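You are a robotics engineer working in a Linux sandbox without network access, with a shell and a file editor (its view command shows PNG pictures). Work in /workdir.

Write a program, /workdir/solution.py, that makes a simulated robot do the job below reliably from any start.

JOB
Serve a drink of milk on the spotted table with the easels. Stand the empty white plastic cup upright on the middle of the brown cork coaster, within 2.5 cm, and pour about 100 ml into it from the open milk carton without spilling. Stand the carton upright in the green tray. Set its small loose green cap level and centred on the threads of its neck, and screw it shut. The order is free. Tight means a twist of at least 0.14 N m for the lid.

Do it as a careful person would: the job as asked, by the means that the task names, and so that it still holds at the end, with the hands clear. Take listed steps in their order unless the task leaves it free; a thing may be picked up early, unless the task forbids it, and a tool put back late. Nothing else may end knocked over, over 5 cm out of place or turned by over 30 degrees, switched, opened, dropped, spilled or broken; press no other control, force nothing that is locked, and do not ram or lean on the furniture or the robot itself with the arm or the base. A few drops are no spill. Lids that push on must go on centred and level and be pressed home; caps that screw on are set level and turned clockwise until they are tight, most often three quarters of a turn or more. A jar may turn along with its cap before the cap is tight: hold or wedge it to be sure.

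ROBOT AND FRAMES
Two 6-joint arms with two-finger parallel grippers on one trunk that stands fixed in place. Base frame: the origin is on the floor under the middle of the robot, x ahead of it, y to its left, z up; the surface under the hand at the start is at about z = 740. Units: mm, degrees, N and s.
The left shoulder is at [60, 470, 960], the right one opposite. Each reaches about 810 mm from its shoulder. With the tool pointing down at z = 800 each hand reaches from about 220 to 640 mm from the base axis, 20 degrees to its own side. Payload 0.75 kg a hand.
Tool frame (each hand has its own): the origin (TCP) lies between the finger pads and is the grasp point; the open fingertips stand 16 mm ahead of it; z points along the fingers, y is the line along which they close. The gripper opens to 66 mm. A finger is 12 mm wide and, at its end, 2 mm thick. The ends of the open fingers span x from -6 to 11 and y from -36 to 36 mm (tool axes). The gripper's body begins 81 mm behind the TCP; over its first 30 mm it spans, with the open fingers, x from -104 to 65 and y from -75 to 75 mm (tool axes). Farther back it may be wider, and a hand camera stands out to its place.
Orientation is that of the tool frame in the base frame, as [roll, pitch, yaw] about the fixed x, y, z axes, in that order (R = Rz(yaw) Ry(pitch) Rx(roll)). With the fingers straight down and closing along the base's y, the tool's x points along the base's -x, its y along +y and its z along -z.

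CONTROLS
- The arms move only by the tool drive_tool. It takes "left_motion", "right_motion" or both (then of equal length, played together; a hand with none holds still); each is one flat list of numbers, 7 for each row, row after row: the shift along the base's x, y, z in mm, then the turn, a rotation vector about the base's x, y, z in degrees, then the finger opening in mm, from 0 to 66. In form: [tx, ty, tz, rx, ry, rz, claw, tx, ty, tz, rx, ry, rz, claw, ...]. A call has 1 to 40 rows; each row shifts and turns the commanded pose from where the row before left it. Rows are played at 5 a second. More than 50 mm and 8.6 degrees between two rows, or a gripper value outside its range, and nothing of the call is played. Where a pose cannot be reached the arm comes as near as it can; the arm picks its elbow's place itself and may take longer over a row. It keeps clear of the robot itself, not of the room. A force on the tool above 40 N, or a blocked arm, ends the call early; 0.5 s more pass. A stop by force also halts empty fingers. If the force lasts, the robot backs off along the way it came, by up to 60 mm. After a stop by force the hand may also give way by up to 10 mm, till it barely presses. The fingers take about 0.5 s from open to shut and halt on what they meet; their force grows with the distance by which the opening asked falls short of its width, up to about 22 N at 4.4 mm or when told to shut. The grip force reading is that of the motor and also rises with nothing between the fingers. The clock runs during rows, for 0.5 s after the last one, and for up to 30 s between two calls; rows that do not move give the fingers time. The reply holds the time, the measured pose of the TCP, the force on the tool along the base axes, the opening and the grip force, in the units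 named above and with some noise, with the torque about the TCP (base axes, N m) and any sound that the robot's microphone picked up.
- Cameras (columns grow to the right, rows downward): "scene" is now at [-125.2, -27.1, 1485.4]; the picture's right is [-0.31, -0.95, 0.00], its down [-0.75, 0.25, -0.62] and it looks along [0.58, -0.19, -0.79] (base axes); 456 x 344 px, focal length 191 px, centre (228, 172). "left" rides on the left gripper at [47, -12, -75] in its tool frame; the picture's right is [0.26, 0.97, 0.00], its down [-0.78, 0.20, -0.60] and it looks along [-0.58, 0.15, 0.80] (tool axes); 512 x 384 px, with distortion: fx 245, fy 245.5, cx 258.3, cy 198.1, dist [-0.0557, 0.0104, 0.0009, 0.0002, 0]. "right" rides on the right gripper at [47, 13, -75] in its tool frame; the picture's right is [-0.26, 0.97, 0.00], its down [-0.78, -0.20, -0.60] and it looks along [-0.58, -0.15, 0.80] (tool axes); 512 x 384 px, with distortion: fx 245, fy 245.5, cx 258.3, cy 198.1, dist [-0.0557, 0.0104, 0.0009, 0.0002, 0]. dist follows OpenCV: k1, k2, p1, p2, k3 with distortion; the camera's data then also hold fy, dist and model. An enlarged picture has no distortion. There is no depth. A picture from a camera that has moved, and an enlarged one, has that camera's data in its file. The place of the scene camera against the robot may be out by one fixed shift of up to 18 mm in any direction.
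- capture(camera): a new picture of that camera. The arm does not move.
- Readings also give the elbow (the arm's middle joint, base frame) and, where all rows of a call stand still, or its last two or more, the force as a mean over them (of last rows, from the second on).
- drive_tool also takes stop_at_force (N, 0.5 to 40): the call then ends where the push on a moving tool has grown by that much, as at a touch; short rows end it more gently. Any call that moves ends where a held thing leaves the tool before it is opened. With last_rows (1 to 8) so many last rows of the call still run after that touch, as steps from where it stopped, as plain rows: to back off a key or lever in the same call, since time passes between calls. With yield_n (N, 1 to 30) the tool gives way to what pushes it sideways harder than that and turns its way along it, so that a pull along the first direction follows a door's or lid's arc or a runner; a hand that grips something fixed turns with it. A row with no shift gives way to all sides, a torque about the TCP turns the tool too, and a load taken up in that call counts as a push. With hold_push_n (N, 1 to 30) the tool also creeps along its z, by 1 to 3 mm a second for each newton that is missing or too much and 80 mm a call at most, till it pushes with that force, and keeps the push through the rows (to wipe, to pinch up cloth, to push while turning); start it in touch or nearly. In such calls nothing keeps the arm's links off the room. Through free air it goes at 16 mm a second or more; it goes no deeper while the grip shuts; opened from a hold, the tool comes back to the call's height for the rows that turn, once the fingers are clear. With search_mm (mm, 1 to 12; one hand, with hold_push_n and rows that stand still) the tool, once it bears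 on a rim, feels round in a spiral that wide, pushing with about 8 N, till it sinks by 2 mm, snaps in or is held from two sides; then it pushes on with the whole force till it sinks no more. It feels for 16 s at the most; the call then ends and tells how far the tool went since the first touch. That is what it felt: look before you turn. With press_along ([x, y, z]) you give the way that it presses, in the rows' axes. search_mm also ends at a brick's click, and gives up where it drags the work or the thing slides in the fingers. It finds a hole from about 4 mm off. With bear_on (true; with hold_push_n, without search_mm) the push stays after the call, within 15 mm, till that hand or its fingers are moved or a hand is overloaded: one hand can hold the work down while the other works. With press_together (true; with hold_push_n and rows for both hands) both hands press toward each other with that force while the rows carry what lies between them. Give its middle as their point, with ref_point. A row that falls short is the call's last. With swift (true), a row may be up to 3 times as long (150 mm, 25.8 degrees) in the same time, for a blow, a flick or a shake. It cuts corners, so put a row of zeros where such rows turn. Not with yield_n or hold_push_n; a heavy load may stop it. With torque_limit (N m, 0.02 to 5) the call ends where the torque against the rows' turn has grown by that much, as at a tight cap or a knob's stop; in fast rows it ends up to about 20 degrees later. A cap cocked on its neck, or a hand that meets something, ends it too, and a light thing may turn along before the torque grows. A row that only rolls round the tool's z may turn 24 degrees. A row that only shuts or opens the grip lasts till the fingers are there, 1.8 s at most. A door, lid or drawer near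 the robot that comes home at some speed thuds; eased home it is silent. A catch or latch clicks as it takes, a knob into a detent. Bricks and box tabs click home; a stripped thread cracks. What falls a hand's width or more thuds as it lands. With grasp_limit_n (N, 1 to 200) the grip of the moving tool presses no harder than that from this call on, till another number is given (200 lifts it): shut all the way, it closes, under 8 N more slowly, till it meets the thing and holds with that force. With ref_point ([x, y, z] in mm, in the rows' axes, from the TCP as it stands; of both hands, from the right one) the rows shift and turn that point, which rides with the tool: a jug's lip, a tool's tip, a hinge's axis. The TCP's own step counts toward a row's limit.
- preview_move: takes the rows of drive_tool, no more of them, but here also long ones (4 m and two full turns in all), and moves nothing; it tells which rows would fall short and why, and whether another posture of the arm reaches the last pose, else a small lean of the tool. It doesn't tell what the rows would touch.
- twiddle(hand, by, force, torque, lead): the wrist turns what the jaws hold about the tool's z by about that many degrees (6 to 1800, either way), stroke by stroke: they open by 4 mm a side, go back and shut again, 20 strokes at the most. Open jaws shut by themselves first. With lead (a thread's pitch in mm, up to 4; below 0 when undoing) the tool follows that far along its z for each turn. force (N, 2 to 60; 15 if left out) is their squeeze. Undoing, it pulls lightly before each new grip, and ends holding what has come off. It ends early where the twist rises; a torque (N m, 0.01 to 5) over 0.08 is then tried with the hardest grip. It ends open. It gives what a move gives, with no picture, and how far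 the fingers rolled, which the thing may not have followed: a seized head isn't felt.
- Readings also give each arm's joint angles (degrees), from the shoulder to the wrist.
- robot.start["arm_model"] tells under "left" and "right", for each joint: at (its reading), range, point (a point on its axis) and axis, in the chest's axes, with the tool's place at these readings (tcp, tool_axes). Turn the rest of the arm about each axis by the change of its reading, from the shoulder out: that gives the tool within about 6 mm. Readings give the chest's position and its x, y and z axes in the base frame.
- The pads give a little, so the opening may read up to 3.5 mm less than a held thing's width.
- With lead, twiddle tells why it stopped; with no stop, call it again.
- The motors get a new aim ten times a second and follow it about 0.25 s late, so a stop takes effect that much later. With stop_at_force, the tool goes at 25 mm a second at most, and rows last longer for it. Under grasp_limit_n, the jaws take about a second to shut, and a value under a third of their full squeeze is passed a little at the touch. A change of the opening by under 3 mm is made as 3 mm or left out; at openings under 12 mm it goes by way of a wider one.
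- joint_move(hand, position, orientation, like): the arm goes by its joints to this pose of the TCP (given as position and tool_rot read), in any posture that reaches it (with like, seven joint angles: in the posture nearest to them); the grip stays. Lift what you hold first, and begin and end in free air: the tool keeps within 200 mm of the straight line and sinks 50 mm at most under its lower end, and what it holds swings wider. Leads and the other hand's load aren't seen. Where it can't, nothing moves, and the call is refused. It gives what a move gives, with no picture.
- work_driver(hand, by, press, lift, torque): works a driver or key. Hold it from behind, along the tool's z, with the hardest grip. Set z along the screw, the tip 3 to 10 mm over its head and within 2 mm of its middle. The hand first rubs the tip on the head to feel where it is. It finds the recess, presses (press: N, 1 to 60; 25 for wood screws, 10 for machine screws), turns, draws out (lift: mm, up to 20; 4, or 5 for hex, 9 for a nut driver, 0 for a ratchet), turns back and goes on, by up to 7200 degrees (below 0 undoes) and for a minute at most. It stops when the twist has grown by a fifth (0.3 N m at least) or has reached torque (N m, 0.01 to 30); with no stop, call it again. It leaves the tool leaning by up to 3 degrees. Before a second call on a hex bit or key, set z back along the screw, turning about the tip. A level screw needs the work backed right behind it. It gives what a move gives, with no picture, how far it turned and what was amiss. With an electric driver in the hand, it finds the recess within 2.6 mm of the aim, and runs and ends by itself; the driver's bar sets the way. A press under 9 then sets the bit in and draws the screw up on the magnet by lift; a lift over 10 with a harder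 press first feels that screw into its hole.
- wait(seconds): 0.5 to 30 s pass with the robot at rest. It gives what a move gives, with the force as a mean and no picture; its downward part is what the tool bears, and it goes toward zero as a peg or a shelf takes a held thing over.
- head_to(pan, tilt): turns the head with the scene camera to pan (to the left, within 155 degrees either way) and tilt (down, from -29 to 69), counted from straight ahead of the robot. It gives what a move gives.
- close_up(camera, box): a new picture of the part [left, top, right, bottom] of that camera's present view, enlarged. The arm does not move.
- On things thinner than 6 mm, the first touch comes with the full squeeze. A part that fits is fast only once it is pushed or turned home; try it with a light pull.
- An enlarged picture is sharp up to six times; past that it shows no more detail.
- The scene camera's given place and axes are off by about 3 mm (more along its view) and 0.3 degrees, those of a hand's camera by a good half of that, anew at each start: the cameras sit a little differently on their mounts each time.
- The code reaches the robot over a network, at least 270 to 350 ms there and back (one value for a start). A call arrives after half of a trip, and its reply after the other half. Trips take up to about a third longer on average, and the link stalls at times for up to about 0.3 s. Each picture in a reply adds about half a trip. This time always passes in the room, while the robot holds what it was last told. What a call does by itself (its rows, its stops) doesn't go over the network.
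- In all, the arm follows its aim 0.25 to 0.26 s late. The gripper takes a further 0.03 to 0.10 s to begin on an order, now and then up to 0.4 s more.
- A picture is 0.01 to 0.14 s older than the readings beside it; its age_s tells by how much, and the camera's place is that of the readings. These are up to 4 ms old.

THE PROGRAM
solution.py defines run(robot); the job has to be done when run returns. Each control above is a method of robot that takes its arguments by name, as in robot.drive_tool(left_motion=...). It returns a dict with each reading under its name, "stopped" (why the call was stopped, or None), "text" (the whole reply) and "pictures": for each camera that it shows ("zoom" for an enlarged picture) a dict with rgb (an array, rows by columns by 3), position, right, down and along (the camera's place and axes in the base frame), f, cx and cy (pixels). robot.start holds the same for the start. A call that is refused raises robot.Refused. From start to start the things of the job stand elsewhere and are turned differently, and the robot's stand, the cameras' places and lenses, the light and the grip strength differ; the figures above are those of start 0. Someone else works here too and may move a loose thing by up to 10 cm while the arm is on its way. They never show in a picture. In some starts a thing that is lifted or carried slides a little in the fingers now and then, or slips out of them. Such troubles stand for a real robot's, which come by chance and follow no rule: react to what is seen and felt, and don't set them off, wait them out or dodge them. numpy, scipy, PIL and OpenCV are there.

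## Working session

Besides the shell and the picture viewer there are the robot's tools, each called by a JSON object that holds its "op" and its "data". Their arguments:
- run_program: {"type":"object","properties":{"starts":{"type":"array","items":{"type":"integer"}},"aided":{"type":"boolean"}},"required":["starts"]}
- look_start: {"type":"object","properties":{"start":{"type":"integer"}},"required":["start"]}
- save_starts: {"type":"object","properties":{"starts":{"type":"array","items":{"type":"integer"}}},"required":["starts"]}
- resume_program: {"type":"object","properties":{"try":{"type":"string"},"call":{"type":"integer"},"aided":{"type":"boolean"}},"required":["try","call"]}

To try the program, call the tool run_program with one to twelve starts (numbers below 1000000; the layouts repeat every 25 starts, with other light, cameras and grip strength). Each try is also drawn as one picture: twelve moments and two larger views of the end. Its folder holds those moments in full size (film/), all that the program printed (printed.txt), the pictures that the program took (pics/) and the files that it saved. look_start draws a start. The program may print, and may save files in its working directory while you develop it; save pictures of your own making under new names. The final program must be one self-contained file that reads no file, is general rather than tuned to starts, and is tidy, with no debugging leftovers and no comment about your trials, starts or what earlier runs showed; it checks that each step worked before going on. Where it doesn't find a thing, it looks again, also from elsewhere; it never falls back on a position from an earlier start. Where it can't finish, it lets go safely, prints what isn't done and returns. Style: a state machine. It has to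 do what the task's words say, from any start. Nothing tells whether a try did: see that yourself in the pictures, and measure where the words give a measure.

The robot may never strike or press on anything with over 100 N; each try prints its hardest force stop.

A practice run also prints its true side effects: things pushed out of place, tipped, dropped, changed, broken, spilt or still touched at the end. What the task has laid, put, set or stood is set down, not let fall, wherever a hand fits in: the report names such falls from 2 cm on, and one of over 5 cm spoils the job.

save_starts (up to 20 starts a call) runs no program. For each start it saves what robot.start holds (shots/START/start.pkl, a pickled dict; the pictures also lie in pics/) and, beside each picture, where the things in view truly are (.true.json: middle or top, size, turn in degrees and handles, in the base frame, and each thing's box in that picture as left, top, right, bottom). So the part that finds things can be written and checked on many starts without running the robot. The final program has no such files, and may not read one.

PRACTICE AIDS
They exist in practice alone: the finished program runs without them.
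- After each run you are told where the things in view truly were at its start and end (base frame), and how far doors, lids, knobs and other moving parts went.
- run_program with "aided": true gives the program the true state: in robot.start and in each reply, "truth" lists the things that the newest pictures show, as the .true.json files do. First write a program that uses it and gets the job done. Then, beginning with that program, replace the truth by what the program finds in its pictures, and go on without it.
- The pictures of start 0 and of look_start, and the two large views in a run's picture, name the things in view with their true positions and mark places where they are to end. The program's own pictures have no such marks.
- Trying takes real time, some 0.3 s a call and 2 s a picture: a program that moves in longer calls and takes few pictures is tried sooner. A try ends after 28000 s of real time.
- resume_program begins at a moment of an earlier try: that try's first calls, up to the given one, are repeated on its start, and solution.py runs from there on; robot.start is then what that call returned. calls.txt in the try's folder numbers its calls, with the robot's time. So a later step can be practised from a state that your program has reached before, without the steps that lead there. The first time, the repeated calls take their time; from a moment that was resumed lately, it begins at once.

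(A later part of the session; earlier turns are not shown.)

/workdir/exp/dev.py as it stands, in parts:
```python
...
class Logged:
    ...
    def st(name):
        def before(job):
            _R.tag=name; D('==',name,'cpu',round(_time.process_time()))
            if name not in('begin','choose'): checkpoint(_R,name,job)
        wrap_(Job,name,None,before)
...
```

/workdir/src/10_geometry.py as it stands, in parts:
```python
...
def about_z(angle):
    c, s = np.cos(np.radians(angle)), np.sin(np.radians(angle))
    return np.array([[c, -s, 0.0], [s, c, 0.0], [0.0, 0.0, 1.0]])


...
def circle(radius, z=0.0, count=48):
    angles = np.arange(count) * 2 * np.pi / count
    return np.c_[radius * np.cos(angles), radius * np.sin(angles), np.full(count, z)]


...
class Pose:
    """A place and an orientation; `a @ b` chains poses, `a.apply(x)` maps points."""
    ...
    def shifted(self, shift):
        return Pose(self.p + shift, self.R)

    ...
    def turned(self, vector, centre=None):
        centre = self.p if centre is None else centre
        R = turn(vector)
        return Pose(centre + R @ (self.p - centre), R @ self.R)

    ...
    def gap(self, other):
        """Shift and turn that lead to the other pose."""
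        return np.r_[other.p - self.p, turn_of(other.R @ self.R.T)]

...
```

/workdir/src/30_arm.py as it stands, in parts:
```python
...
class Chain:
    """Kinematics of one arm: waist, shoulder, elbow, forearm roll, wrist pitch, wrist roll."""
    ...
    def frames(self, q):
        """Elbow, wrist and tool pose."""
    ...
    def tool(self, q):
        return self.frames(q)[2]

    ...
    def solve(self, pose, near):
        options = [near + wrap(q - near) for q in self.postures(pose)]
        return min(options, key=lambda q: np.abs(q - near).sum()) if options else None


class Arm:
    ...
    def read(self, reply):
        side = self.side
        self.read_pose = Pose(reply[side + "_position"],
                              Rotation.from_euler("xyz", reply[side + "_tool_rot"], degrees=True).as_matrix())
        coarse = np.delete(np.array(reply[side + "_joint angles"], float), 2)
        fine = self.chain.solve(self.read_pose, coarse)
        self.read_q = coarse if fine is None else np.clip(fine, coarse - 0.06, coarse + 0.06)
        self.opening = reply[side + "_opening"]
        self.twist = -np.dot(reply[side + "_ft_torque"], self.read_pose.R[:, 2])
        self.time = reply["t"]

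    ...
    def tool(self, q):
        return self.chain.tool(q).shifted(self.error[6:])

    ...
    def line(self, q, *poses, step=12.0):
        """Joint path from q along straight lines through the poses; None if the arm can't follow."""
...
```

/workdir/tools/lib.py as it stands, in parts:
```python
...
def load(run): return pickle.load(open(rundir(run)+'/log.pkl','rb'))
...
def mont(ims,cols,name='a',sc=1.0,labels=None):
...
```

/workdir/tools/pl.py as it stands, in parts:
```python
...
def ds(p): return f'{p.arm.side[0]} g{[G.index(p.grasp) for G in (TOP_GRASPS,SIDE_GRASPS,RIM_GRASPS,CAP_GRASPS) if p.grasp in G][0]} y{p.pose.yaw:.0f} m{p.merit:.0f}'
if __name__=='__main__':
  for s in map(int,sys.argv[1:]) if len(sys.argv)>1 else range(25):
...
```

```bash
cd /workdir && cat src/25_things.py exp/dev.py; cat tools/f1.py tools/lib.py tools/s.py
```

```text
# ---------------------------------------------------------------- finding things

def logs(rgb):
    return np.log(rgb + 8.0)


def green(rgb):
    light = logs(rgb)
    return np.clip((light[..., 1] - np.maximum(light[..., 0], light[..., 2])) / 0.3, 0, 1)


def pale(rgb):
    return 1 - green(rgb)


def brown(rgb):
    light = logs(rgb)
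    return np.clip((light[..., 0] - light[..., 2] - 0.38) / 0.3, 0, 1) * (rgb[..., 0] > rgb[..., 1])


def black(rgb):
    return -rgb.max(-1) / 150


def silhouette(corners, view, pose):
    """Points along the outline of a convex body, in its own frame, and the outward normals across the sight lines."""
    hull = cv2.convexHull(view.project(pose.apply(corners)).astype(np.float32), returnPoints=False)[:, 0]
    points, tangents = [], []
    for start, end in zip(corners[hull], corners[np.roll(hull, -1)]):
        count = int(length(end - start) / 2.5) + 1
        points.append(start + (np.arange(count) + 0.5)[:, None] / count * (end - start))
        tangents.append(np.tile(end - start, (count, 1)))
    points = np.concatenate(points)
    return points, unit(np.cross(np.concatenate(tangents) @ pose.R.T, pose.apply(points) - view.pose.p))


def trace(view, points, normals, shade, reach):
    """How far out the edge lies across each outline point, how strong it is, and whether that place is in view.

    The edge is where `shade` falls; with no shade, it is any change of colour.
    """
    pixel = np.mean(length(points - view.pose.p)) / view.focal[0]
    reach = max(reach, 1.5 * pixel)
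    step = max(pixel / 2, reach / 20)
    offsets = step * np.arange(-int(reach / step) - 4, int(reach / step) + 5)
    pixels = view.project(points[:, None] + offsets[:, None] * normals[:, None])
    colour = cv2.GaussianBlur(view.sample(pixels), (5, 3), 1.0, sigmaY=0.7)
    if shade is None:
        fall = 4 * length(logs(colour[:, :-4]) - logs(colour[:, 4:]))
    else:
        fall = shade(colour[:, :-4]) - shade(colour[:, 4:])
    offsets, rows = offsets[2:-2], np.arange(len(points))
    peak = 1 + np.argmax((fall * np.exp(-0.5 * (offsets / reach) ** 2))[:, 1:-1], 1)
    before, at, after = (fall[rows, peak + i] for i in (-1, 0, 1))
    finer = np.clip(0.5 * (after - before) / np.maximum(2 * at - before - after, 1e-6), -1, 1)
    return offsets[peak] + step * finer, at, view.shows(pixels).all(1) & ((colour.max(2).min(1) > 38) | (shade is black))


def hidden(view, points, hiders):
    """Which points lie behind any of the convex bodies that are given by their corners."""
    pixels = view.project(points)
    behind = np.zeros(pixels.shape[:-1], bool)
    for corners in hiders:
        hull = cv2.convexHull(view.project(corners).astype(np.float32))[:, 0]
        edges = np.roll(hull, -1, 0) - hull
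        inward = np.c_[-edges[:, 1], edges[:, 0]]
        behind |= np.all(pixels @ inward.T > np.sum(hull * inward, 1), -1)
    return behind


def plan_view(views, z, hiders=(), step=2.0):
    """The work area at one level, seen from above: colours, their points, and where anything is known."""
    maps = [view.from_above((160, -520), (760, 520), z, step) for view in views]
    colour, points, known = np.zeros_like(maps[0][0]), maps[0][1], np.zeros_like(maps[0][2])
    for view, (part, _, covered) in zip(views, maps):
        covered = covered & ~hidden(view, points, hiders) & ((part.max(-1) > 75) | (green(part) > 0.5) | ~known)
        colour[covered] = part[covered]
        known |= covered
    return colour, points, known & ((colour.max(-1) > 75) | (green(colour) > 0.5))


class Shape:
    """A thing's convex parts, each with the shade that tells it from what lies round it."""

    def __init__(self, *parts):
        self.parts = parts

    def fit(self, pose, views, doubt=(5, 5, 0, 0, 0, 5), reaches=(6, 4, 2.5, 1.5, 1.5), hiders=()):
        """The pose at which the outlines lie on the pictures' edges, and the share of them that does.

        `doubt` tells how far the given pose may be out, along and about its own axes.
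        """
        start, share = pose, 0.0
        axes = np.kron(np.eye(2), pose.R)
        stiffness = axes @ np.diag(1 / np.maximum(np.array(doubt, float), 1e-3) ** 2) @ axes.T
        for reach in reaches:
            rows, misses, grains, total, visible = [], [], [], 0, 0
            for view in views:
                for corners, shade in self.parts:
                    points, normals = silhouette(corners, view, pose)
                    points = pose.apply(points)
                    miss, strength, shown = trace(view, points, normals, shade, reach)
                    shown &= ~hidden(view, points, hiders)
                    good = shown & (strength > 0.15)
                    rows.append(np.c_[normals, np.radians(np.cross(points - pose.p, normals))][good])
                    misses.append(miss[good])
                    grains.append(np.maximum(length(points[good] - view.pose.p) / view.focal[0], 1.0))
                    total, visible = total + len(points), visible + shown.sum()
            rows, misses, grains = map(np.concatenate, (rows, misses, grains))
            change = np.zeros(6)
            for _ in range(6):
                weights = 1 / (1 + ((misses - rows @ change) / (0.35 * reach * grains)) ** 2) ** 2
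                change = np.linalg.solve(rows.T * weights @ rows + stiffness,
                                         rows.T * weights @ misses + stiffness @ pose.gap(start))
            pose = pose.shifted(change[:3]).turned(change[3:])
            share = np.sum(np.abs(misses - rows @ change) < 0.8 * grains) / max(visible, 0.7 * total)
        return pose, share

    def refit(self, pose, views, doubt, enough, hiders=()):
        """Fits a held thing, which may have slid down in the fingers."""
        fits = []
        for slide in (0, 6, 12, 20):
            fits.append(self.fit(pose.shifted(-slide * UP), views, doubt, hiders=hiders))
            if fits[-1][1] > enough:
                break
        return max(fits, key=lambda fit: fit[1])


class Kind(Shape):
    """A thing that stands on the table: its outlines, its box, and its look from above at one level."""

    def __init__(self, name, parts, size, level, round_=False, hole=0.0):
        super().__init__(*parts)
        self.name, self.level, self.round, self.hole = name, level, round_, hole
        self.half = np.array(size, float) / 2

    def corners(self, pose, margin=0.0):
        half_x, half_y, half_z = self.half + margin
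        if self.round:
            return pose.apply(np.r_[circle(half_x, 2 * half_z - margin, 16), circle(0.7 * half_x, 0, 16)])
        return pose.apply(np.r_[rectangle(half_x, half_y), rectangle(half_x, half_y, 2 * half_z - margin)])

    def scores(self, colour, known, yaw):
        """How well the plan view, at each place, has the thing's colour inside its outline and not outside."""
        reach = int(length(self.half[:2]) / 2) + 8
        x, y = np.moveaxis(2.0 * np.moveaxis(np.mgrid[-reach:reach + 1, -reach:reach + 1], 0, -1) @ about_z(yaw)[:2, :2], -1, 0)
        radius = np.hypot(x, y)
        out = radius - self.half[0] if self.round else np.maximum(abs(x) - self.half[0], abs(y) - self.half[1])
        shade = self.parts[0][1]
        if shade is None:
            return rim_scores(colour, known, abs(out) < 1.5, np.arctan2(y, x))
        zones = [((out < -1) & (radius >= 1.4 * self.hole), 1.0), ((out > 3) & (out < 13), -1.0), (radius < self.hole, -0.6)]
        zones = [(zone, weight) for zone, weight in zones if zone.any()]
        kernel = sum(weight * zone / zone.sum() for zone, weight in zones) / sum(abs(weight) for _, weight in zones)
        return cv2.filter2D((2 * shade(colour) - 1) * known, -1, kernel, borderType=cv2.BORDER_CONSTANT)

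    def search(self, views, hiders=(), base=TABLE):
        """The best fitting pose anywhere in the views and the share of its outline that is seen, or None."""
        colour, points, known = plan_view(views, base + self.level, hiders)
        yaws = [0] if self.round else np.arange(0, 180, 7.5)
        scores = np.array([self.scores(colour, known, yaw) for yaw in yaws])
        best, found = scores.max(0), []
        for _ in range(3):
            row, col = np.unravel_index(np.argmax(best), best.shape)
            if best[row, col] < 0.3:
                break
            guess = standing(*points[row, col, :2], base, yaws[np.argmax(scores[:, row, col])])
            showing = [view for view in views if view.shows(view.project(points[row, col]), -30)]
            pose, share = self.fit(guess, showing, hiders=hiders)
            found.append((best[row, col] + share, pose, share))
            best[max(row - 15, 0):row + 16, max(col - 15, 0):col + 16] = 0
        return max(found, key=lambda option: option[0])[1:] if found else None


def rim_scores(colour, known, ring, angles):
    """How well the plan view's edges, at each place, run along a ring."""
    light = cv2.GaussianBlur(logs(colour), (0, 0), 0.7)
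    slope = cv2.Sobel(light, -1, 0, 1) + 1j * cv2.Sobel(light, -1, 1, 0)
    edge = (slope ** 2).sum(-1) / ((abs(slope) ** 2).sum(-1) + 0.02) * cv2.erode(known.astype(np.uint8), disc(2))
    return sum(cv2.filter2D(part, -1, ring * wave(2 * angles) / ring.sum(), borderType=cv2.BORDER_CONSTANT)
               for part, wave in ((edge.real.astype(np.float32), np.cos), (edge.imag.astype(np.float32), np.sin)))


CARTON_TOP, NECK_TOP, NECK_RADIUS, LIP_RADIUS = 192.0, 203.5, 10.7, 9.25
CUP_HEIGHT, CUP_RADIUS, CUP_FOOT = 83.0, 35.0, 22.8
CAP_HEIGHT, TRAY_FLOOR, COASTER_HEIGHT = 11.0, 4.0, 4.0

NECK = np.r_[circle(16.2, CARTON_TOP + 0.8), circle(NECK_RADIUS, NECK_TOP)]
CARTON = Kind("carton", [(rectangle(44.7, 29.2, CARTON_TOP), green), (NECK, pale)], (90, 61, CARTON_TOP), CARTON_TOP, hole=13.0)
CUP = Kind("cup", [(circle(CUP_RADIUS, CUP_HEIGHT), None), (np.r_[circle(CUP_RADIUS, CUP_HEIGHT), circle(CUP_FOOT)], None)],
           (70, 70, CUP_HEIGHT), CUP_HEIGHT, round_=True)
COASTER = Kind("coaster", [(np.r_[rectangle(44.7, 44.7), rectangle(44.7, 44.7, COASTER_HEIGHT)], brown)], (90, 90, 4), 3.0)
TRAY = Kind("tray", [(np.r_[rectangle(100, 80), rectangle(100, 80, 25)], green)], (204, 160, 25), 13.0)
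CAP = Kind("cap", [(np.r_[circle(13.7, 0.7), circle(13.4, 8.5), circle(12.3, CAP_HEIGHT - 0.5)], green)], (28, 28, CAP_HEIGHT), 6.0, round_=True)
KINDS = CARTON, CUP, TRAY, COASTER, CAP
CARTON_BODY = Shape((np.r_[rectangle(44.7, 29.5, 5), rectangle(44.7, 29.5, CARTON_TOP)], None))
FINGERS = Shape(*[(np.array([[-1.7, 33.1, 16], [8.7, 33.1, 16], [11.5, 46.5, -4], [-8.5, 34.9, -4]]) * (1, side, 1), black)
                  for side in (1, -1)])


def find_easels(views, hiders=()):
    """The front and the two ends of each easel's ledge, as (x, least y, most y)."""
    colour, points, known = plan_view(views, TABLE + 35, hiders)
    wood = ((brown(colour) > 0.4) & known).astype(np.uint8)
    wood = cv2.morphologyEx(wood, cv2.MORPH_CLOSE, np.ones((1, 5), np.uint8))
    bars = cv2.morphologyEx(wood, cv2.MORPH_OPEN, np.ones((3, 70), np.uint8))
    count, labels = cv2.connectedComponents(bars)
    ledges = []
    for label in range(1, count):
        front = np.argmax((labels == label).any(1))
        band = (labels[front:front + 12] == label).any(0)
        runs, _ = ndimage.label(band | ~known[front:front + 12].any(0))
        ends = points[front, np.isin(runs, runs[band]), 1][[0, -1]]
        ledges.append((points[front, 0, 0], *ends))
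    return [(x, low, high) for x, low, high in ledges
            if not any(other[0] < x and other[1] < (low + high) / 2 < other[2] for other in ledges)]


import pickle as _pickle, time as _time, traceback as _tb, io as _io, base64 as _b64, zlib as _z, sys as _sys
np.set_printoptions(precision=1,suppress=True,linewidth=220)
NAMES=dict(carton='long life milk carton',cup='plastic cup',coaster='cork coaster back',tray='finished work tray',cap='lid')
_dbg=None; _R=None; RESUME=None
def D(*a):
    if _dbg: print(f'[{_R.n} {_R.last["t"]:.0f}]',*a,file=_dbg,flush=True)
class Logged:
    def __init__(s,robot):
        s._r=robot; s.start=robot.start; s.Refused=robot.Refused; s.log=[('start',robot.start)]; s.last=robot.start; s.n=0; s.tag=''; s.truth={}
        s._truth(robot.start)
    def _truth(s,r):
        for t in r.get('truth',[]):
            o=s.truth.get(t['name']); s.truth[t['name']]=t
            if o and t.get('centre') and t['name'] in NAMES.values() and length(np.array(o['centre'])-t['centre'])>4:
                held=[NAMES[a.load.grasp.kind.name] for a in s.job.arms if a.load] if hasattr(s,'job') else []
                if t['name'] not in held: D('   TRUTH MOVED',t['name'],o['centre'],'->',t['centre'],t['yaw'],t.get('tilt'))
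    def __getattr__(s,name):
        if name=='job': raise AttributeError
        def call(**k):
            r=getattr(s._r,name)(**k); s.n+=1; s._truth(r)
            if 'left_position' in r: s.last=r
            s.log.append((name,s.tag,k,r,None if 'left_position' in r else {a:b for a,b in s.last.items() if a!='pictures'}))
            if r.get('stopped'): D('   STOP',r['stopped'])
            for key in r:
                if 'sound' in key or 'heard' in key: D('   SOUND',key,r[key])
            return r
        return call
    def save(s): _pickle.dump(s.log,open('log.pkl','wb'))
def _globals():
    G={id(v):k for k,v in globals().items() if isinstance(v,(type,Shape))}
    for k in ('TOP_GRASPS','SIDE_GRASPS','RIM_GRASPS','CAP_GRASPS'):
        for i,g in enumerate(globals()[k]): G[id(g)]=f'{k}[{i}]'
    return G
def checkpoint(robot,name,obj):
    G=_globals()
    class P(_pickle.Pickler):
        def persistent_id(s,o): return 'ROBOT' if o is robot else G.get(id(o))
    P(open(f'cp_{robot.n}_{name}.pkl','wb')).dump((robot.n,name,obj))
def restore(robot):
    class U(_pickle.Unpickler):
        def persistent_load(s,k): return robot if k=='ROBOT' else eval(k)
    robot.n,name,obj=U(_io.BytesIO(_z.decompress(_b64.b64decode(RESUME)))).load(); return name,obj
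def tr(kind):
    t=_R.truth.get(NAMES[kind.name]); return t and (t['centre'],t['yaw'],t.get('tilt'))
def _patch():
    import functools
    def wrap_(cls,name,after=None,before=None):
        f=getattr(cls,name)
        @functools.wraps(f)
        def g(*a,**k):
            b=before and before(*a,**k); r=f(*a,**k)
            if after: after(r,b,*a,**k)
            return r
        setattr(cls,name,g)
    G=_globals()
    def st(name):
        def before(job):
            _R.tag=name; D('==',name,'cpu',round(_time.process_time()))
            if name not in('begin','choose'): checkpoint(_R,name,job)
        wrap_(Job,name,None,before)
    for n in 'begin survey recover take_carton_by_top set_carton take_cup set_cup take_carton pour stand_carton take_cap seat_cap screw_cap let_go wind_up'.split(): st(n)
    def fit(r,b,sh,pose,views,*a,**k):
        c=_sys._getframe(2).f_code.co_name
        if c in('search','__init__'): return
        if c=='refit': c=_sys._getframe(3).f_code.co_name
        _R.log.append(('cmd','fit',G.get(id(sh)),(_R.n,c,pose.p,pose.R,r[0].p,r[0].R,[(v.pose.p,v.pose.R) for v in views],r[1],k.get('hiders',()))))
        kind=sh if isinstance(sh,Kind) else CARTON
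        D('  fit',G.get(id(sh)),c,f'sh {r[1]:.2f} d',pose.gap(r[0]),'mid',r[0].apply([0,0,(NECK_TOP if kind is CARTON else 2*kind.half[2])/2]),round(r[0].yaw),round(r[0].tilt),'true',tr(kind))
    wrap_(Shape,'fit',fit)
    wrap_(Kind,'search',lambda r,b,k,*a,**kw:D('  search',k.name,r and (r[0].p,round(r[1],2))))
    wrap_(Arm,'sight',lambda r,b,arm,*a:D('  sight',arm.side,r,b.gap(arm.pose)),lambda arm,*a:arm.pose)
    wrap_(Arm,'go',lambda r,b,arm,*p,**k:D('  go',arm.side[0],p[-1].p,'gap',arm.pose.gap(p[-1]),'calls',_R.n-b,'open',arm.opening,'F',np.array(_R.last[arm.side+'_ft_force'])),lambda *a,**k:_R.n)
    wrap_(Arm,'grip',lambda r,b,arm,*a:D('  grip',arm.side[0],a,arm.opening,_R.last[arm.side+'_grip_force'],'moved',b.gap(arm.pose)[:3]),lambda arm,*a:arm.pose)
    wrap_(Arm,'roll',lambda r,b,arm,a,**k:D('  roll',round(a),'q5',round(arm.read_q[5]),'twist',round(arm.twist,2),'open',arm.opening,arm.pose.p,tr(CAP),tr(CARTON)))
    wrap_(Arm,'relax',lambda r,b,arm:D('  relax',b.gap(arm.pose)),lambda arm:arm.pose)
    wrap_(Arm,'jump',lambda r,b,arm,q:D('  jump',arm.side[0],b,'->',q),lambda arm,q:arm.q)
    wrap_(Hands,'take',None,lambda j,p:D('  pick',p.arm.side,G.get(id(p.grasp)),'yaw',round(p.pose.yaw),'merit',round(p.merit),p.at))
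    wrap_(Hands,'carry',None,lambda j,arm,c:D('  carry merit',round(c.merit),[p.p for p in c.poses]))
    wrap_(Hands,'set_down',lambda r,b,j,arm,g:D('  set',arm.carried.p-g.p,tr(arm.load.grasp.kind)))
    wrap_(Job,'fill',lambda r,b,j,p:print(f'pour h{p.heading} s{p.side} m{p.merit:.0f} milk {j.milk:.0f}'),lambda j,p:D('  pour',p))
    def tilt(r,b,j,p,t,**k):
        c=j.right.carried; _R.log.append(('cmd','pour',_R.last['t'],(c.p,c.R,j.at[CUP].p,r))); D('  TILT',round(t,1),round(c.tilt,1),'ml',round(r,1))
    wrap_(Job,'tilt_to',tilt)
    wrap_(Job,'measure_cap',lambda r,b,j:D('  MISS',r,'hold',j.left.load.hold.inverse().p))
    wrap_(Room,'put_easel',lambda r,b,room,*a:(D('  easel',np.array(a)),_R.log.append(('cmd','scene',None,(_R.job.scene.pose.p,_R.job.scene.pose.R)))))
    def tinit(self,*a): Exception.__init__(self,*a); D('!! TROUBLE',*a)
    Trouble.__init__=tinit
def main(robot):
    if RESUME:
        name,job=restore(robot); robot.job=job; job.begin,b=getattr(job,name),job.begin; job.work()
    else: robot.job=Job(robot); robot.job.work()
def run(robot):
    global _dbg,_R
    _R=robot=Logged(robot); _dbg=open('debug.txt','w'); _patch()
    try: main(robot)
    finally: robot.save(); print('calls',robot.n,'t',robot.last['t'],'cpu',round(_time.process_time()))
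exec(open('/workdir/tools/lib.py').read())
import matplotlib; matplotlib.use('Agg'); import matplotlib.pyplot as plt
def jac(ch,q):
    t=ch.tool(q); return np.array([t.gap(ch.tool(q+.01*np.eye(6)[i]))/.01*np.r_[[180/np.pi/1000]*3,1,1,1] for i in range(6)]).T
class Rb: pass
fig,ax=plt.subplots(4,6,figsize=(20,12))
for k,run in enumerate(sys.argv[1:]):
    L=pickle.load(open(f'/workdir/runs/{run}/log.pkl','rb')); st=L[0][1]
    for side,col in (('left','b'),('right','r')):
        ch=Chain(st['arm_model'][side],np.array(st['chest position'],float))
        rp=lambda r:Pose(r[side+'_position'],Rotation.from_euler('xyz',r[side+'_tool_rot'],degrees=True).as_matrix())
        cmd=rp(st); X=[]
        for e in L[1:]:
            if e[0]=='cmd' or side+'_position' not in e[3]: continue
            r=e[3]
            if e[0]=='joint_move' and e[2]['hand']==side: cmd=Pose(e[2]['position'],Rotation.from_euler('xyz',e[2]['orientation'],degrees=True).as_matrix())
            elif side+'_motion' in e[2]:
                for row in np.array(e[2][side+'_motion']).reshape(-1,7): cmd=cmd.shifted(row[:3]).turned(row[3:6])
                if r['stopped']: cmd=rp(r); continue
            else: continue
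            q=np.delete(np.array(r[side+'_joint angles']),2); qf=ch.solve(rp(r),q); qc=ch.solve(cmd,q)
            if qc is None or qf is None or abs(q[4])<12: continue
            tau=jac(ch,q).T@np.r_[r[side+'_ft_force'],r[side+'_ft_torque']]
            X.append(np.r_[qc-qf,tau,ch.tool(q).p[:2]-ch.shoulder[:2]])
        X=np.array(X)
        for j in range(6): ax[k,j].scatter(X[:,j],X[:,6+j],c=col,s=8); ax[k,j].set_title(f'{run} j{j}'); ax[k,j].grid(True)
plt.tight_layout(); plt.savefig('/workdir/view/a.png',dpi=75)
import glob,pickle,sys,time,json
for _f in sorted(glob.glob('/workdir/src/[0-8]*.py')): exec(compile(open(_f).read(),_f,'exec'))
np.set_printoptions(precision=2,suppress=True,linewidth=200)
def rundir(run): return sorted(glob.glob(f'/workdir/runs/{run}*'))[0]
def load(run): return pickle.load(open(rundir(run)+'/log.pkl','rb'))
def pics(L):
    out=[]
    for i,e in enumerate(L):
        if e[0]=='start':
            for c,p in e[1]['pictures'].items(): out.append((i,'start',c,p,e[1]))
        elif e[0]!='cmd':
            for c,p in e[3].get('pictures',{}).items(): out.append((i,e[1],c if c!='zoom' else 'zoom_'+e[2]['camera'],p,e[4] or e[3]))
    return out
def mont(ims,cols,name='a',sc=1.0,labels=None):
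    ims=[cv2.resize(np.clip(i,0,255).astype('u1')[...,::-1] if i.ndim==3 else cv2.cvtColor(np.clip(i,0,255).astype('u1'),cv2.COLOR_GRAY2BGR),None,fx=sc,fy=sc,interpolation=cv2.INTER_AREA if sc<1 else cv2.INTER_CUBIC) for i in ims]
    h=max(i.shape[0] for i in ims);w=max(i.shape[1] for i in ims); rows=(len(ims)+cols-1)//cols
    M=np.zeros((rows*h,cols*w,3),np.uint8)
    for k,i in enumerate(ims):
        i=i.copy()
        if labels: cv2.putText(i,str(labels[k]),(3,14),0,0.5,(0,0,255),1)
        M[k//cols*h:k//cols*h+i.shape[0],k%cols*w:k%cols*w+i.shape[1]]=i
    cv2.imwrite(f'/workdir/view/{name}.png',M)
import sys,glob,re
for d in sorted(glob.glob(f'/workdir/runs/{sys.argv[1]}*')):
    try: L=open(d+'/debug.txt').read().replace('np.float64','').splitlines()
    except FileNotFoundError: print(d,'no debug'); continue
    print('##',d.split('/')[-1],' '.join(re.sub(r'_GRASPS','',m.group(1)[0]+m.group(2)) for l in L for m in [re.search(r'pick (\w+) (\S+)',l)] if m))
    sh={}
    for l in L:
        m=re.search(r'fit (\w+) (\w+) sh ([\d.]+)',l)
        if m: sh.setdefault(m.group(1)[:8]+':'+m.group(2)[:4],[]).append(float(m.group(3)))
        if any(k in l for k in('TROUBLE','TRUTH MOVED','SOUND')): print('  ',l[:150])
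    if len(sys.argv)>2: print('   min:',' '.join(f'{k}={min(v):.2f}' for k,v in sh.items()))
    T=[(float(m.group(1)),float(m.group(2))) for l in L for m in [re.search(r'TILT \S+ (\S+) ml (\S+)',l)] if m]
    print('   pour',' '.join(f'{t:.0f}:{v:.0f}' for t,v in T if v>0))
    R=[(int(m.group(1)),m.group(2)) for l in L for m in [re.search(r'roll (\S+) q5 \S+ twist (\S+)',l)] if m]
    M=[m.group(1) for l in L for m in [re.search(r'MISS (\[.*?\] hold \[.*?\])',l)] if m]
    print('   cap',M[-1:] ,len(M),'turned',sum(a for a,_ in R if a>0),' '.join(t for a,t in R[-5:]))
```

```bash
cd /workdir && ls runs | tail -20 && cat > tools/f1.py <<'EOF'
exec(open('/workdir/tools/lib.py').read())
def jac(ch,q):
    t=ch.tool(q); return np.array([t.gap(ch.tool(q+.01*np.eye(6)[i]))/.01*np.r_[[180/np.pi/1000]*3,1,1,1] for i in range(6)]).T
def data(run,side):
    L=pickle.load(open(f'/workdir/runs/{run}/log.pkl','rb')); st=L[0][1]
    ch=Chain(st['arm_model'][side],np.array(st['chest position'],float))
    rp=lambda r:Pose(r[side+'_position'],Rotation.from_euler('xyz',r[side+'_tool_rot'],degrees=True).as_matrix())
    cmd=rp(st); X=[]; n=0; tags=[]
    for e in L[1:]:
        if e[0]=='cmd': continue
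        n+=1
        if side+'_position' not in e[3]: continue
        r=e[3]
        if e[0]=='joint_move' and e[2]['hand']==side: cmd=Pose(e[2]['position'],Rotation.from_euler('xyz',e[2]['orientation'],degrees=True).as_matrix())
        elif side+'_motion' in e[2]:
            for row in np.array(e[2][side+'_motion']).reshape(-1,7): cmd=cmd.shifted(row[:3]).turned(row[3:6])
            if r['stopped']: cmd=rp(r)
        else: continue
        q=np.delete(np.array(r[side+'_joint angles']),2); qf=ch.solve(rp(r),q); qc=ch.solve(cmd,q)
        if qc is None or qf is None or abs(q[4])<12: continue
        tau=jac(ch,q).T@np.r_[r[side+'_ft_force'],r[side+'_ft_torque']]
        X.append(np.r_[qc-qf,tau,q,r[side+'_ft_force'],n,bool(r['stopped']),r[side+'_opening']]); tags.append(e[1])
    return np.array(X),tags,ch
def scatter(x,y,c,im,xl,yl):
    h,w=im.shape[:2]
    cv2.line(im,(w//2,0),(w//2,h),(200,200,200)); cv2.line(im,(0,h//2),(w,h//2),(200,200,200))
    for a,b in zip(x,y): cv2.circle(im,(int(w/2+a/xl*w/2),int(h/2-b/yl*h/2)),2,c,-1)
    cv2.putText(im,f'x{xl} y{yl}',(3,12),0,0.4,(0,0,0))
if __name__=='__main__':
  ims=[]
  for run in sys.argv[1:]:
    row=[np.full((220,300,3),255,'u1') for j in range(6)]
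    for side,col in (('left',(0,0,255)),('right',(255,0,0))):
        X,tags,ch=data(run,side)
        for j in range(6): scatter(X[:,j],X[:,6+j],col,row[j],[1,4,3,1.5,2,1][j],[2,8,6,1,1,.5][j])
    ims+=row
  mont(ims,6)
EOF
python3 tools/f1.py 023_start0 024_start1 024_start8 024_start12 024_start15
```

```text
010_start100
011_start0
012_start0
013_start0
014_start0
015_start0
016_start0
017_start0
018_start0
019_start0
020_start0
021_start0
022_start0
023_start0
024_start1
024_start12
024_start15
024_start2
024_start3
024_start8
```

View /workdir/view/a.png

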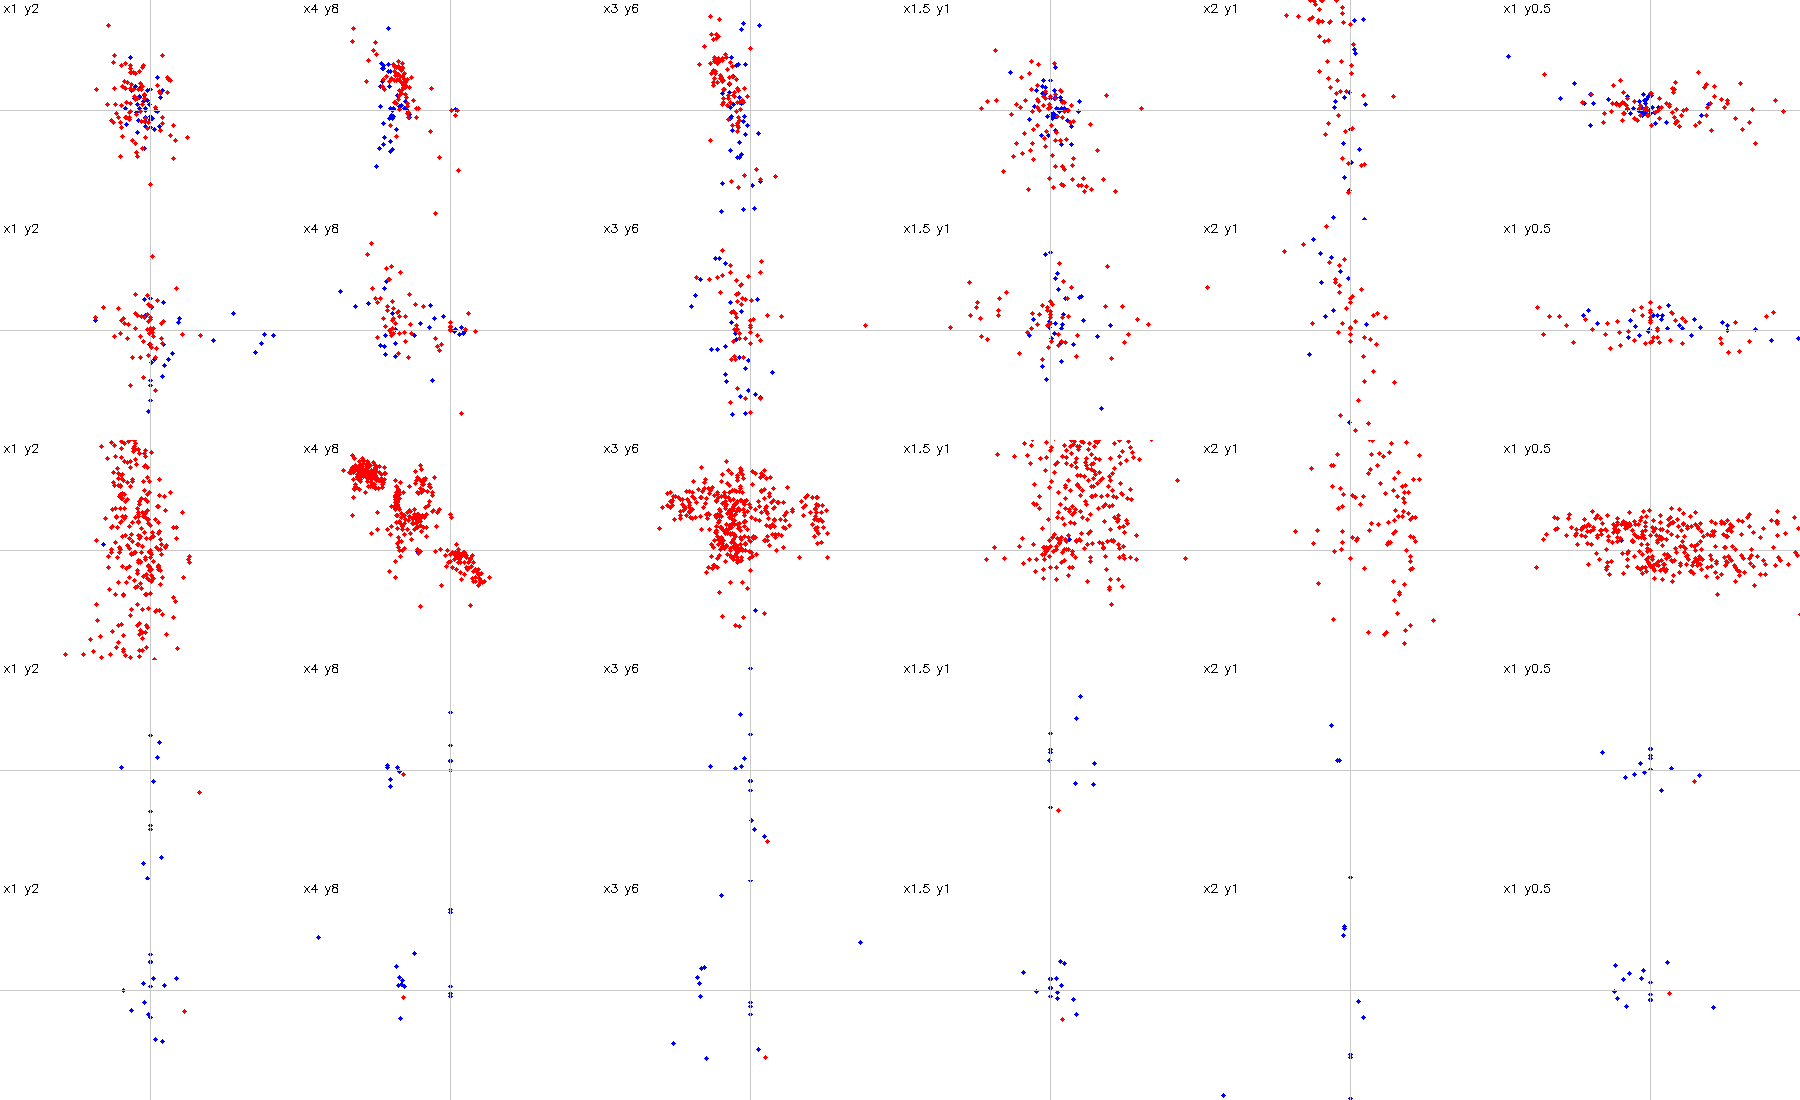

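```bash
cd /workdir && cat > tools/f2.py <<'EOF'
import sys; sys.argv=sys.argv; 
src=open('/workdir/tools/f1.py').read().split("if __name__")[0]; exec(src)
for run in sys.argv[1:]:
    L=[e for e in pickle.load(open(f'/workdir/runs/{run}/log.pkl','rb'))[1:] if e[0]!='cmd']
    print('##',run)
    prev=None
    for n,e in enumerate(L,1):
        r=e[3]
        if r.get('stopped'):
            side='left' if 'left_motion' in e[2] or e[2].get('hand')=='left' else 'right'
            rows=np.array(e[2].get(side+'_motion',[0]*7)).reshape(-1,7)
            print(n,e[1],side,r['stopped'],'rows',len(rows),'sum',rows.sum(0)[:6],'dt',round(r['t']-prev['t'],1))
            print('    from',prev[side+'_position'],np.delete(prev[side+'_joint angles'],2),'F',prev[side+'_ft_force'],prev[side+'_ft_torque'])
            print('    to  ',r[side+'_position'],np.delete(r[side+'_joint angles'],2),'F',r[side+'_ft_force'],r[side+'_ft_torque'],r[side+'_opening'])
            last=r
        if 'left_position' in r: prev=r
print(last['text'][:900])
EOF
python3 tools/f2.py 024_start1 024_start8 024_start12 024_start15 | cut -c1-220
```

```text
## 024_start1
71 pour right stopped in row 8 (right hand): the force on the tool passed its limit at 40 N (the readings are from after the stop); the commanded pose is now the measured one rows 18 sum [ -0.54  -2.01 111.57   0.22   0.
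    from [371.8, 125.6, 833.2] [  70.2   53.    78.9 -126.3   34.6  143.5] F [0.2, -4.1, 1.3] [-0.04, 0.19, 0.29]
    to   [366.8, 120.2, 837.7] [  70.4   50.4   80.6 -120.7   31.8  137.3] F [0.4, 1.2, -0.4] [-0.03, 0.08, -0.17] 62.2
85 stand_carton right stopped in row 6 (right hand): the force on the tool passed its limit at 40 N (the readings are from after the stop); the commanded pose is now the measured one rows 12 sum [ 0.78  2.87 66.67  1.58 
    from [366.6, 120.4, 837.6] [  70.4   50.4   80.6 -121.    31.9  137.3] F [-0.7, -0.2, 0.7] [-0.06, 0.21, 0.07]
    to   [366.0, 117.8, 838.7] [  70.4   49.6   80.8 -117.4   30.8  133.3] F [-0.4, 1.0, -1.1] [0.02, -0.09, -0.32] 61.9
102 stand_carton right stopped in row 7 (right hand): the force on the tool passed its limit at 40 N (the readings are from after the stop); the commanded pose is now the measured one rows 12 sum [ 0.99  2.61 66.9   1.65
    from [365.9, 117.9, 838.3] [  70.4   49.7   80.9 -117.7   30.8  133.6] F [-1.2, -0.5, -0.3] [0.09, 0.17, 0.0]
    to   [363.4, 114.9, 841.9] [  70.4   48.2   81.5 -112.9   29.1  127.8] F [-1.3, -1.9, 0.7] [-0.12, 0.2, 0.01] 61.9
116 stand_carton right stopped in row 6 (right hand): the force on the tool passed its limit at 40 N (the readings are from after the stop); the commanded pose is now the measured one rows 12 sum [ 0.86  2.42 65.21  1.6 
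    from [363.0, 114.7, 840.2] [  70.4   48.4   81.5 -113.    29.2  127.9] F [-0.8, -1.5, -0.3] [0.02, 0.23, 0.04]
    to   [361.6, 112.5, 841.6] [  70.5   47.6   81.7 -109.1   28.3  123.5] F [-1.0, -0.8, 0.1] [-0.04, -0.12, -0.32] 61.9
201 pour right stopped in row 9 (right hand): the force on the tool passed its limit at 40 N (the readings are from after the stop); the commanded pose is now the measured one rows 14 sum [-2.12  0.23 66.38  0.49 -0.13  
    from [436.4, 147.8, 840.8] [ 61.5  58.   65.7  33.8 -18.8 -26.1] F [2.3, 4.7, -0.6] [-0.15, 0.35, 0.08]
    to   [432.8, 143.4, 842.5] [ 61.5  56.1  66.8  42.3 -15.2 -34.8] F [3.5, 5.4, -1.0] [-0.16, 0.38, 0.15] 60.5
## 024_start8
73 pour right stopped in row 9 (right hand): the force on the tool passed its limit at 40 N (the readings are from after the stop); the commanded pose is now the measured one rows 14 sum [-1.41 -1.49 65.59 -0.    0.03  0
    from [433.8, 75.0, 841.8] [ 54.7  47.3  87.9  -6.5 -26.1   2.8] F [-0.2, 0.1, 0.4] [0.23, -0.07, -0.07]
    to   [428.8, 67.6, 843.8] [ 54.7  44.7  89.5  -7.3 -21.2   3.9] F [2.0, 3.1, 1.3] [-0.39, 0.21, -0.07] 60.3
## 024_start12
21 set_carton left stopped in row 4 (left hand): the force on the tool passed its limit at 40 N (the readings are from after the stop); the commanded pose is now the measured one rows 4 sum [-0.95 -0.48 28.09 -1.7  -2.07
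    from [506.7, 25.3, 915.4] [31.9 48.6 55.  52.  64.2 97.3] F [18.2, -11.3, -12.5] [0.07, 0.03, -0.09]
    to   [509.1, 24.4, 923.6] [31.8 48.5 53.7 51.8 65.  97.8] F [5.9, -3.2, -0.1] [-0.11, 0.24, -0.12] 60.1
31 set_carton left stopped in row 11 (left hand): the force on the tool passed its limit at 40 N (the readings are from after the stop); the commanded pose is now the measured one rows 12 sum [-0.56 -1.09 74.27 -2.78 -3.
    from [509.1, 24.7, 922.4] [31.8 48.6 53.8 51.8 64.9 97.8] F [2.1, -1.2, -1.0] [-0.14, 0.17, -0.05]
    to   [511.5, 23.0, 943.2] [ 31.8  48.5  49.7  50.3  67.8 102. ] F [5.5, -3.1, -1.0] [-0.16, 0.2, -0.05] 60.1
41 set_carton left stopped in row 4 (left hand): the force on the tool passed its limit at 40 N (the readings are from after the stop); the commanded pose is now the measured one rows 8 sum [-0.7  -1.16 55.34 -2.9  -3.26
    from [511.3, 23.3, 942.6] [ 31.8  48.6  49.7  50.3  67.8 102. ] F [-9.6, 5.4, -3.0] [-0.1, -0.15, 0.26]
    to   [511.1, 24.0, 942.4] [ 31.8  48.7  49.4  49.9  68.2 102.3] F [5.6, -3.5, -1.1] [-0.09, 0.25, -0.17] 60.1
51 set_carton left stopped in row 8 (left hand): the force on the tool passed its limit at 40 N (the readings are from after the stop); the commanded pose is now the measured one rows 8 sum [-1.26 -1.1  56.45 -2.74 -3.2 
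    from [510.7, 24.1, 941.0] [ 31.8  48.7  49.6  49.8  68.2 102.2] F [3.5, -2.5, -2.0] [-0.1, 0.23, -0.16]
    to   [513.1, 22.9, 954.7] [ 31.8  48.7  47.   49.1  69.5 104.1] F [-5.5, 3.6, -3.1] [-0.26, -0.06, 0.2] 60.1
62 set_carton left stopped in row 2 (left hand): the force on the tool passed its limit at 40 N (the readings are from after the stop); the commanded pose is now the measured one rows 20 sum [-66.52 169.19 -19.94  -3.68 
    from [512.8, 21.9, 955.1] [ 31.8  48.8  46.9  49.5  69.6 104.1] F [11.4, -7.5, -15.4] [-0.04, -0.33, 0.25]
    to   [512.4, 23.3, 950.3] [ 31.8  48.7  47.8  49.4  69.2 103.8] F [-18.2, 10.3, -7.0] [-0.32, -0.2, 0.3] 60.1
## 024_start15
23 set_carton left stopped in row 4 (left hand): the force on the tool passed its limit at 40 N (the readings are from after the stop); the commanded pose is now the measured one rows 4 sum [-0.23  0.4  26.67 -1.28 -1.72
    from [586.0, -15.0, 914.7] [43.4 52.2 46.7 -4.8 34.4 13.3] F [25.4, -23.9, -7.0] [0.16, 0.39, 0.05]
    to   [587.0, -14.7, 918.8] [43.5 52.1 45.9 -5.3 35.3 13.4] F [3.3, -4.3, 0.3] [0.19, 0.1, 0.02] 59.8
37 set_carton left stopped in row 2 (left hand): the force on the tool passed its limit at 40 N (the readings are from after the stop); the commanded pose is now the measured one rows 4 sum [-3.05  2.71 -6.98  0.37  0.39
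    from [588.8, -18.9, 952.6] [43.5 52.4 38.9 -4.1 41.7 12. ] F [14.4, -13.5, -12.3] [-0.16, 0.07, -0.02]
    to   [587.1, -16.3, 944.8] [43.5 52.4 40.  -4.  41.8 12. ] F [-22.2, 20.4, -8.0] [-0.2, -0.28, 0.0] 59.8
47 set_carton left stopped in row 6 (left hand): the force on the tool passed its limit at 40 N (the readings are from after the stop); the commanded pose is now the measured one rows 6 sum [-2.16  0.15 47.47 -2.62 -2.97
    from [586.9, -16.8, 945.8] [43.5 52.4 39.7 -4.  42.  12. ] F [-21.5, 20.0, -7.7] [-0.21, -0.26, 0.01]
    to   [586.7, -18.0, 947.7] [43.5 52.5 39.3 -3.5 42.1 11.3] F [4.8, -5.5, 0.1] [0.34, 0.25, 0.04] 59.8
57 set_carton left stopped in row 5 (left hand): the force on the tool passed its limit at 40 N (the readings are from after the stop); the commanded pose is now the measured one rows 5 sum [-2.02  0.8  44.77 -2.56 -2.77
    from [586.6, -17.9, 946.3] [43.5 52.6 39.4 -3.5 42.1 11.3] F [3.9, -2.7, -0.9] [0.3, 0.2, -0.02]
    to   [585.1, -18.0, 941.0] [43.4 52.6 40.1 -2.8 41.7 10.5] F [-13.2, 13.3, -7.9] [-0.25, -0.32, -0.04] 59.8
70 set_carton left stopped in row 6 (left hand): the force on the tool passed its limit at 40 N (the readings are from after the stop); the commanded pose is now the measured one rows 7 sum [-3.2   1.21 52.03 -2.32 -2.5 
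    from [584.0, -17.1, 937.7] [43.4 52.6 40.6 -2.8 41.7 10.5] F [8.1, -7.9, -0.9] [0.27, 0.23, 0.0]
    to   [582.6, -17.5, 942.9] [43.4 52.7 39.2 -2.2 43.6 10. ] F [5.5, -6.2, 0.9] [0.22, 0.23, 0.06] 59.8
t: 105.9
left_position: [582.6, -17.5, 942.9]
left_tool_rot: [-173.2, 44.3, 148.4]
left_ft_force: [5.5, -6.2, 0.9]
left_ft_torque: [0.22, 0.23, 0.06]
left_opening: 59.8
left_grip_force: 32.8
left_joint angles: [43.4, 52.7, 0.0, 39.2, -2.2, 43.6, 10.0]
left_elbow: [258.8, 280.9, 1095.0]
right_position: [257.6, -546.7, 1079.5]
right_tool_rot: [176.3, 2.2, -177.4]
right_ft_force: [0.4, -0.6, 0.1]
right_ft_torque: [0.0, 0.01, 0.03]
right_opening: 65.9
right_grip_force: 0.0
right_joint angles: [-25.2, -27.9, 0.0, 113.0, 4.3, 94.8, -27.6]
right_elbow: [-20.1, -433.0, 1253.1]
left joints allow a turn about the tool's z of: [180.0, -160.0]
chest position: [0.0, 0.2, 960.1]
chest axes: [[1.0, 0.0, -0.0001], [0.0, 1.0, 0.0], [0.0001, 0.0, 1.0]]
head pan, tilt: [-0.1, 50.0]
stops so far: 5, the hardest at 40 N
stopped in row 6 (left hand): the force on the tool passed its limit at 40 N (the reading
```

```bash
cd /workdir && cat > tools/f3.py <<'EOF'
src=open('/workdir/tools/f1.py').read().split("if __name__")[0]; exec(src)
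def data2(run,side):
    L=pickle.load(open(f'/workdir/runs/{run}/log.pkl','rb')); st=L[0][1]
    ch=Chain(st['arm_model'][side],np.array(st['chest position'],float))
    rp=lambda r:Pose(r[side+'_position'],Rotation.from_euler('xyz',r[side+'_tool_rot'],degrees=True).as_matrix())
    cmd=rp(st); X=[]; n=0
    for e in L[1:]:
        if e[0]=='cmd': continue
        n+=1
        if side+'_position' not in e[3]: continue
        r=e[3]
        if e[0]=='joint_move' and e[2]['hand']==side: cmd=Pose(e[2]['position'],Rotation.from_euler('xyz',e[2]['orientation'],degrees=True).as_matrix())
        elif side+'_motion' in e[2]:
            for row in np.array(e[2][side+'_motion']).reshape(-1,7): cmd=cmd.shifted(row[:3]).turned(row[3:6])
            if r['stopped']: cmd=rp(r); continue
        else: continue
        q=np.delete(np.array(r[side+'_joint angles']),2); qf=ch.solve(rp(r),q); qc=ch.solve(cmd,q)
        if qc is None or qf is None or abs(q[4])<12: continue
        X.append((qc-qf,q,np.array(r[side+'_ft_force']),np.array(r[side+'_ft_torque']),r[side+'_opening'],r[side+'_grip_force'],e[1],n))
    return X,ch
if __name__=='__main__':
  X=[]
  for run in '021_start0 022_start0 023_start0 024_start1 024_start2 024_start8 024_start12 024_start15'.split():
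    for side in('left','right'):
        x,ch=data2(run,side); X+=[(*a,ch) for a in x if a[5]<3 and a[6] in('take_cup','take_carton','take_carton_by_top','survey','begin','take_cap')]
  print(len(X),ch.upper,ch.fore,ch.hand,ch.crook)
  for d in (0,60,120,160,180,200,ch.hand,240):
    T=[];D=[];G=[]
    for dq,q,F,M,*_,ch in X:
        t=ch.tool(q); M2=M+np.cross(-d/1000*t.R[:,2],F)
        T.append(jac(ch,q).T@np.r_[F,M2]); D.append(dq)
        e,w,t=ch.frames(q); o=about_z(ch.sense*q[0])[:,0]; G.append([(e-ch.shoulder)@o,(w-e)@o,(t.p-w)@o,1000])
    T,D,G=map(np.array,(T,D,G)); out=[]
    for j in range(6):
        A=np.c_[D[:,j],G/1000]; c=np.linalg.lstsq(A,T[:,j],rcond=None)[0]; out.append(f'{c[0]:.2f} sd {T[:,j].std():.2f}->{(T[:,j]-A@c).std():.2f}')
    print(round(d),' | '.join(out))
EOF
python3 tools/f3.py
```

```text
162 305.8221051526524 300.0140830027817 199.71539750354754 11.22768130636935
0 0.00 sd 0.51->0.50 | 0.11 sd 1.32->1.29 | -0.65 sd 2.53->2.40 | -0.00 sd 0.24->0.23 | 0.05 sd 1.31->1.28 | -0.01 sd 0.04->0.04
60 0.00 sd 0.43->0.42 | 0.02 sd 1.04->1.01 | -0.56 sd 2.13->2.01 | -0.00 sd 0.17->0.17 | 0.03 sd 0.88->0.86 | -0.01 sd 0.04->0.04
120 0.00 sd 0.36->0.36 | -0.07 sd 0.87->0.84 | -0.47 sd 1.72->1.62 | -0.00 sd 0.11->0.11 | 0.01 sd 0.48->0.47 | -0.01 sd 0.04->0.04
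160 0.00 sd 0.33->0.33 | -0.13 sd 0.87->0.83 | -0.41 sd 1.46->1.37 | -0.00 sd 0.09->0.08 | -0.00 sd 0.27->0.26 | -0.01 sd 0.04->0.04
180 0.00 sd 0.32->0.32 | -0.16 sd 0.90->0.85 | -0.38 sd 1.33->1.24 | -0.00 sd 0.08->0.08 | -0.01 sd 0.23->0.23 | -0.01 sd 0.04->0.04
200 0.00 sd 0.32->0.31 | -0.19 sd 0.95->0.90 | -0.35 sd 1.21->1.12 | -0.00 sd 0.08->0.08 | -0.01 sd 0.28->0.27 | -0.01 sd 0.04->0.04
200 0.00 sd 0.32->0.31 | -0.19 sd 0.95->0.90 | -0.35 sd 1.21->1.12 | -0.00 sd 0.08->0.08 | -0.01 sd 0.28->0.27 | -0.01 sd 0.04->0.04
240 -0.00 sd 0.32->0.31 | -0.25 sd 1.10->1.04 | -0.29 sd 0.97->0.89 | -0.00 sd 0.10->0.10 | -0.03 sd 0.50->0.49 | -0.01 sd 0.04->0.04
```

```bash
cd /workdir && cat > tools/f4.py <<'EOF'
exec(open('/workdir/tools/f3.py').read().split("if __name__")[0])
ims=[]
for run in '023_start0 024_start1 024_start8'.split():
  for d in (200,):
    row=[np.full((260,300,3),255,'u1') for j in range(6)]
    for side,col in (('left',(0,0,255)),('right',(255,0,0))):
        X,ch=data2(run,side)
        for dq,q,F,M,op,gf,tag,n in X:
            t=ch.tool(q); M2=M+np.cross(-d/1000*t.R[:,2],F); T=jac(ch,q).T@np.r_[F,M2]
            c=col if gf<3 else tuple(200 if x==0 else x for x in col)
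            for j in range(6): scatter([dq[j]],[T[j]],c,row[j],[1,4,3,1.5,2,1][j],[2,8,6,1,1,.5][j])
    ims+=row
mont(ims,6)
for run,side,a,b in (('024_start15','left',15,45),('024_start1','right',62,72),('024_start8','right',64,84)):
    X,ch=data2(run,side); print(run)
    for dq,q,F,M,op,gf,tag,n in X:
        if a<=n<=b:
            t=ch.tool(q); M2=M+np.cross(-.2*t.R[:,2],F); T=jac(ch,q).T@np.r_[F,M2]
            print(n,'q',q.round(1),'dq',dq.round(1),'F',F,'T',T.round(1),gf)
EOF
python3 tools/f4.py
```

```text
Traceback (most recent call last):
  File "/workdir/tools/f4.py", line 1, in <module>
    exec(open('/workdir/tools/f3.py').read().split("if __name__")[0])
    ~~~~^^^^^^^^^^^^^^^^^^^^^^^^^^^^^^^^^^^^^^^^^^^^^^^^^^^^^^^^^^^^^
  File "<string>", line 1
    src=open('/workdir/tools/f1.py').read().split("
                                                  ^
SyntaxError: unterminated string literal (detected at line 1)
```

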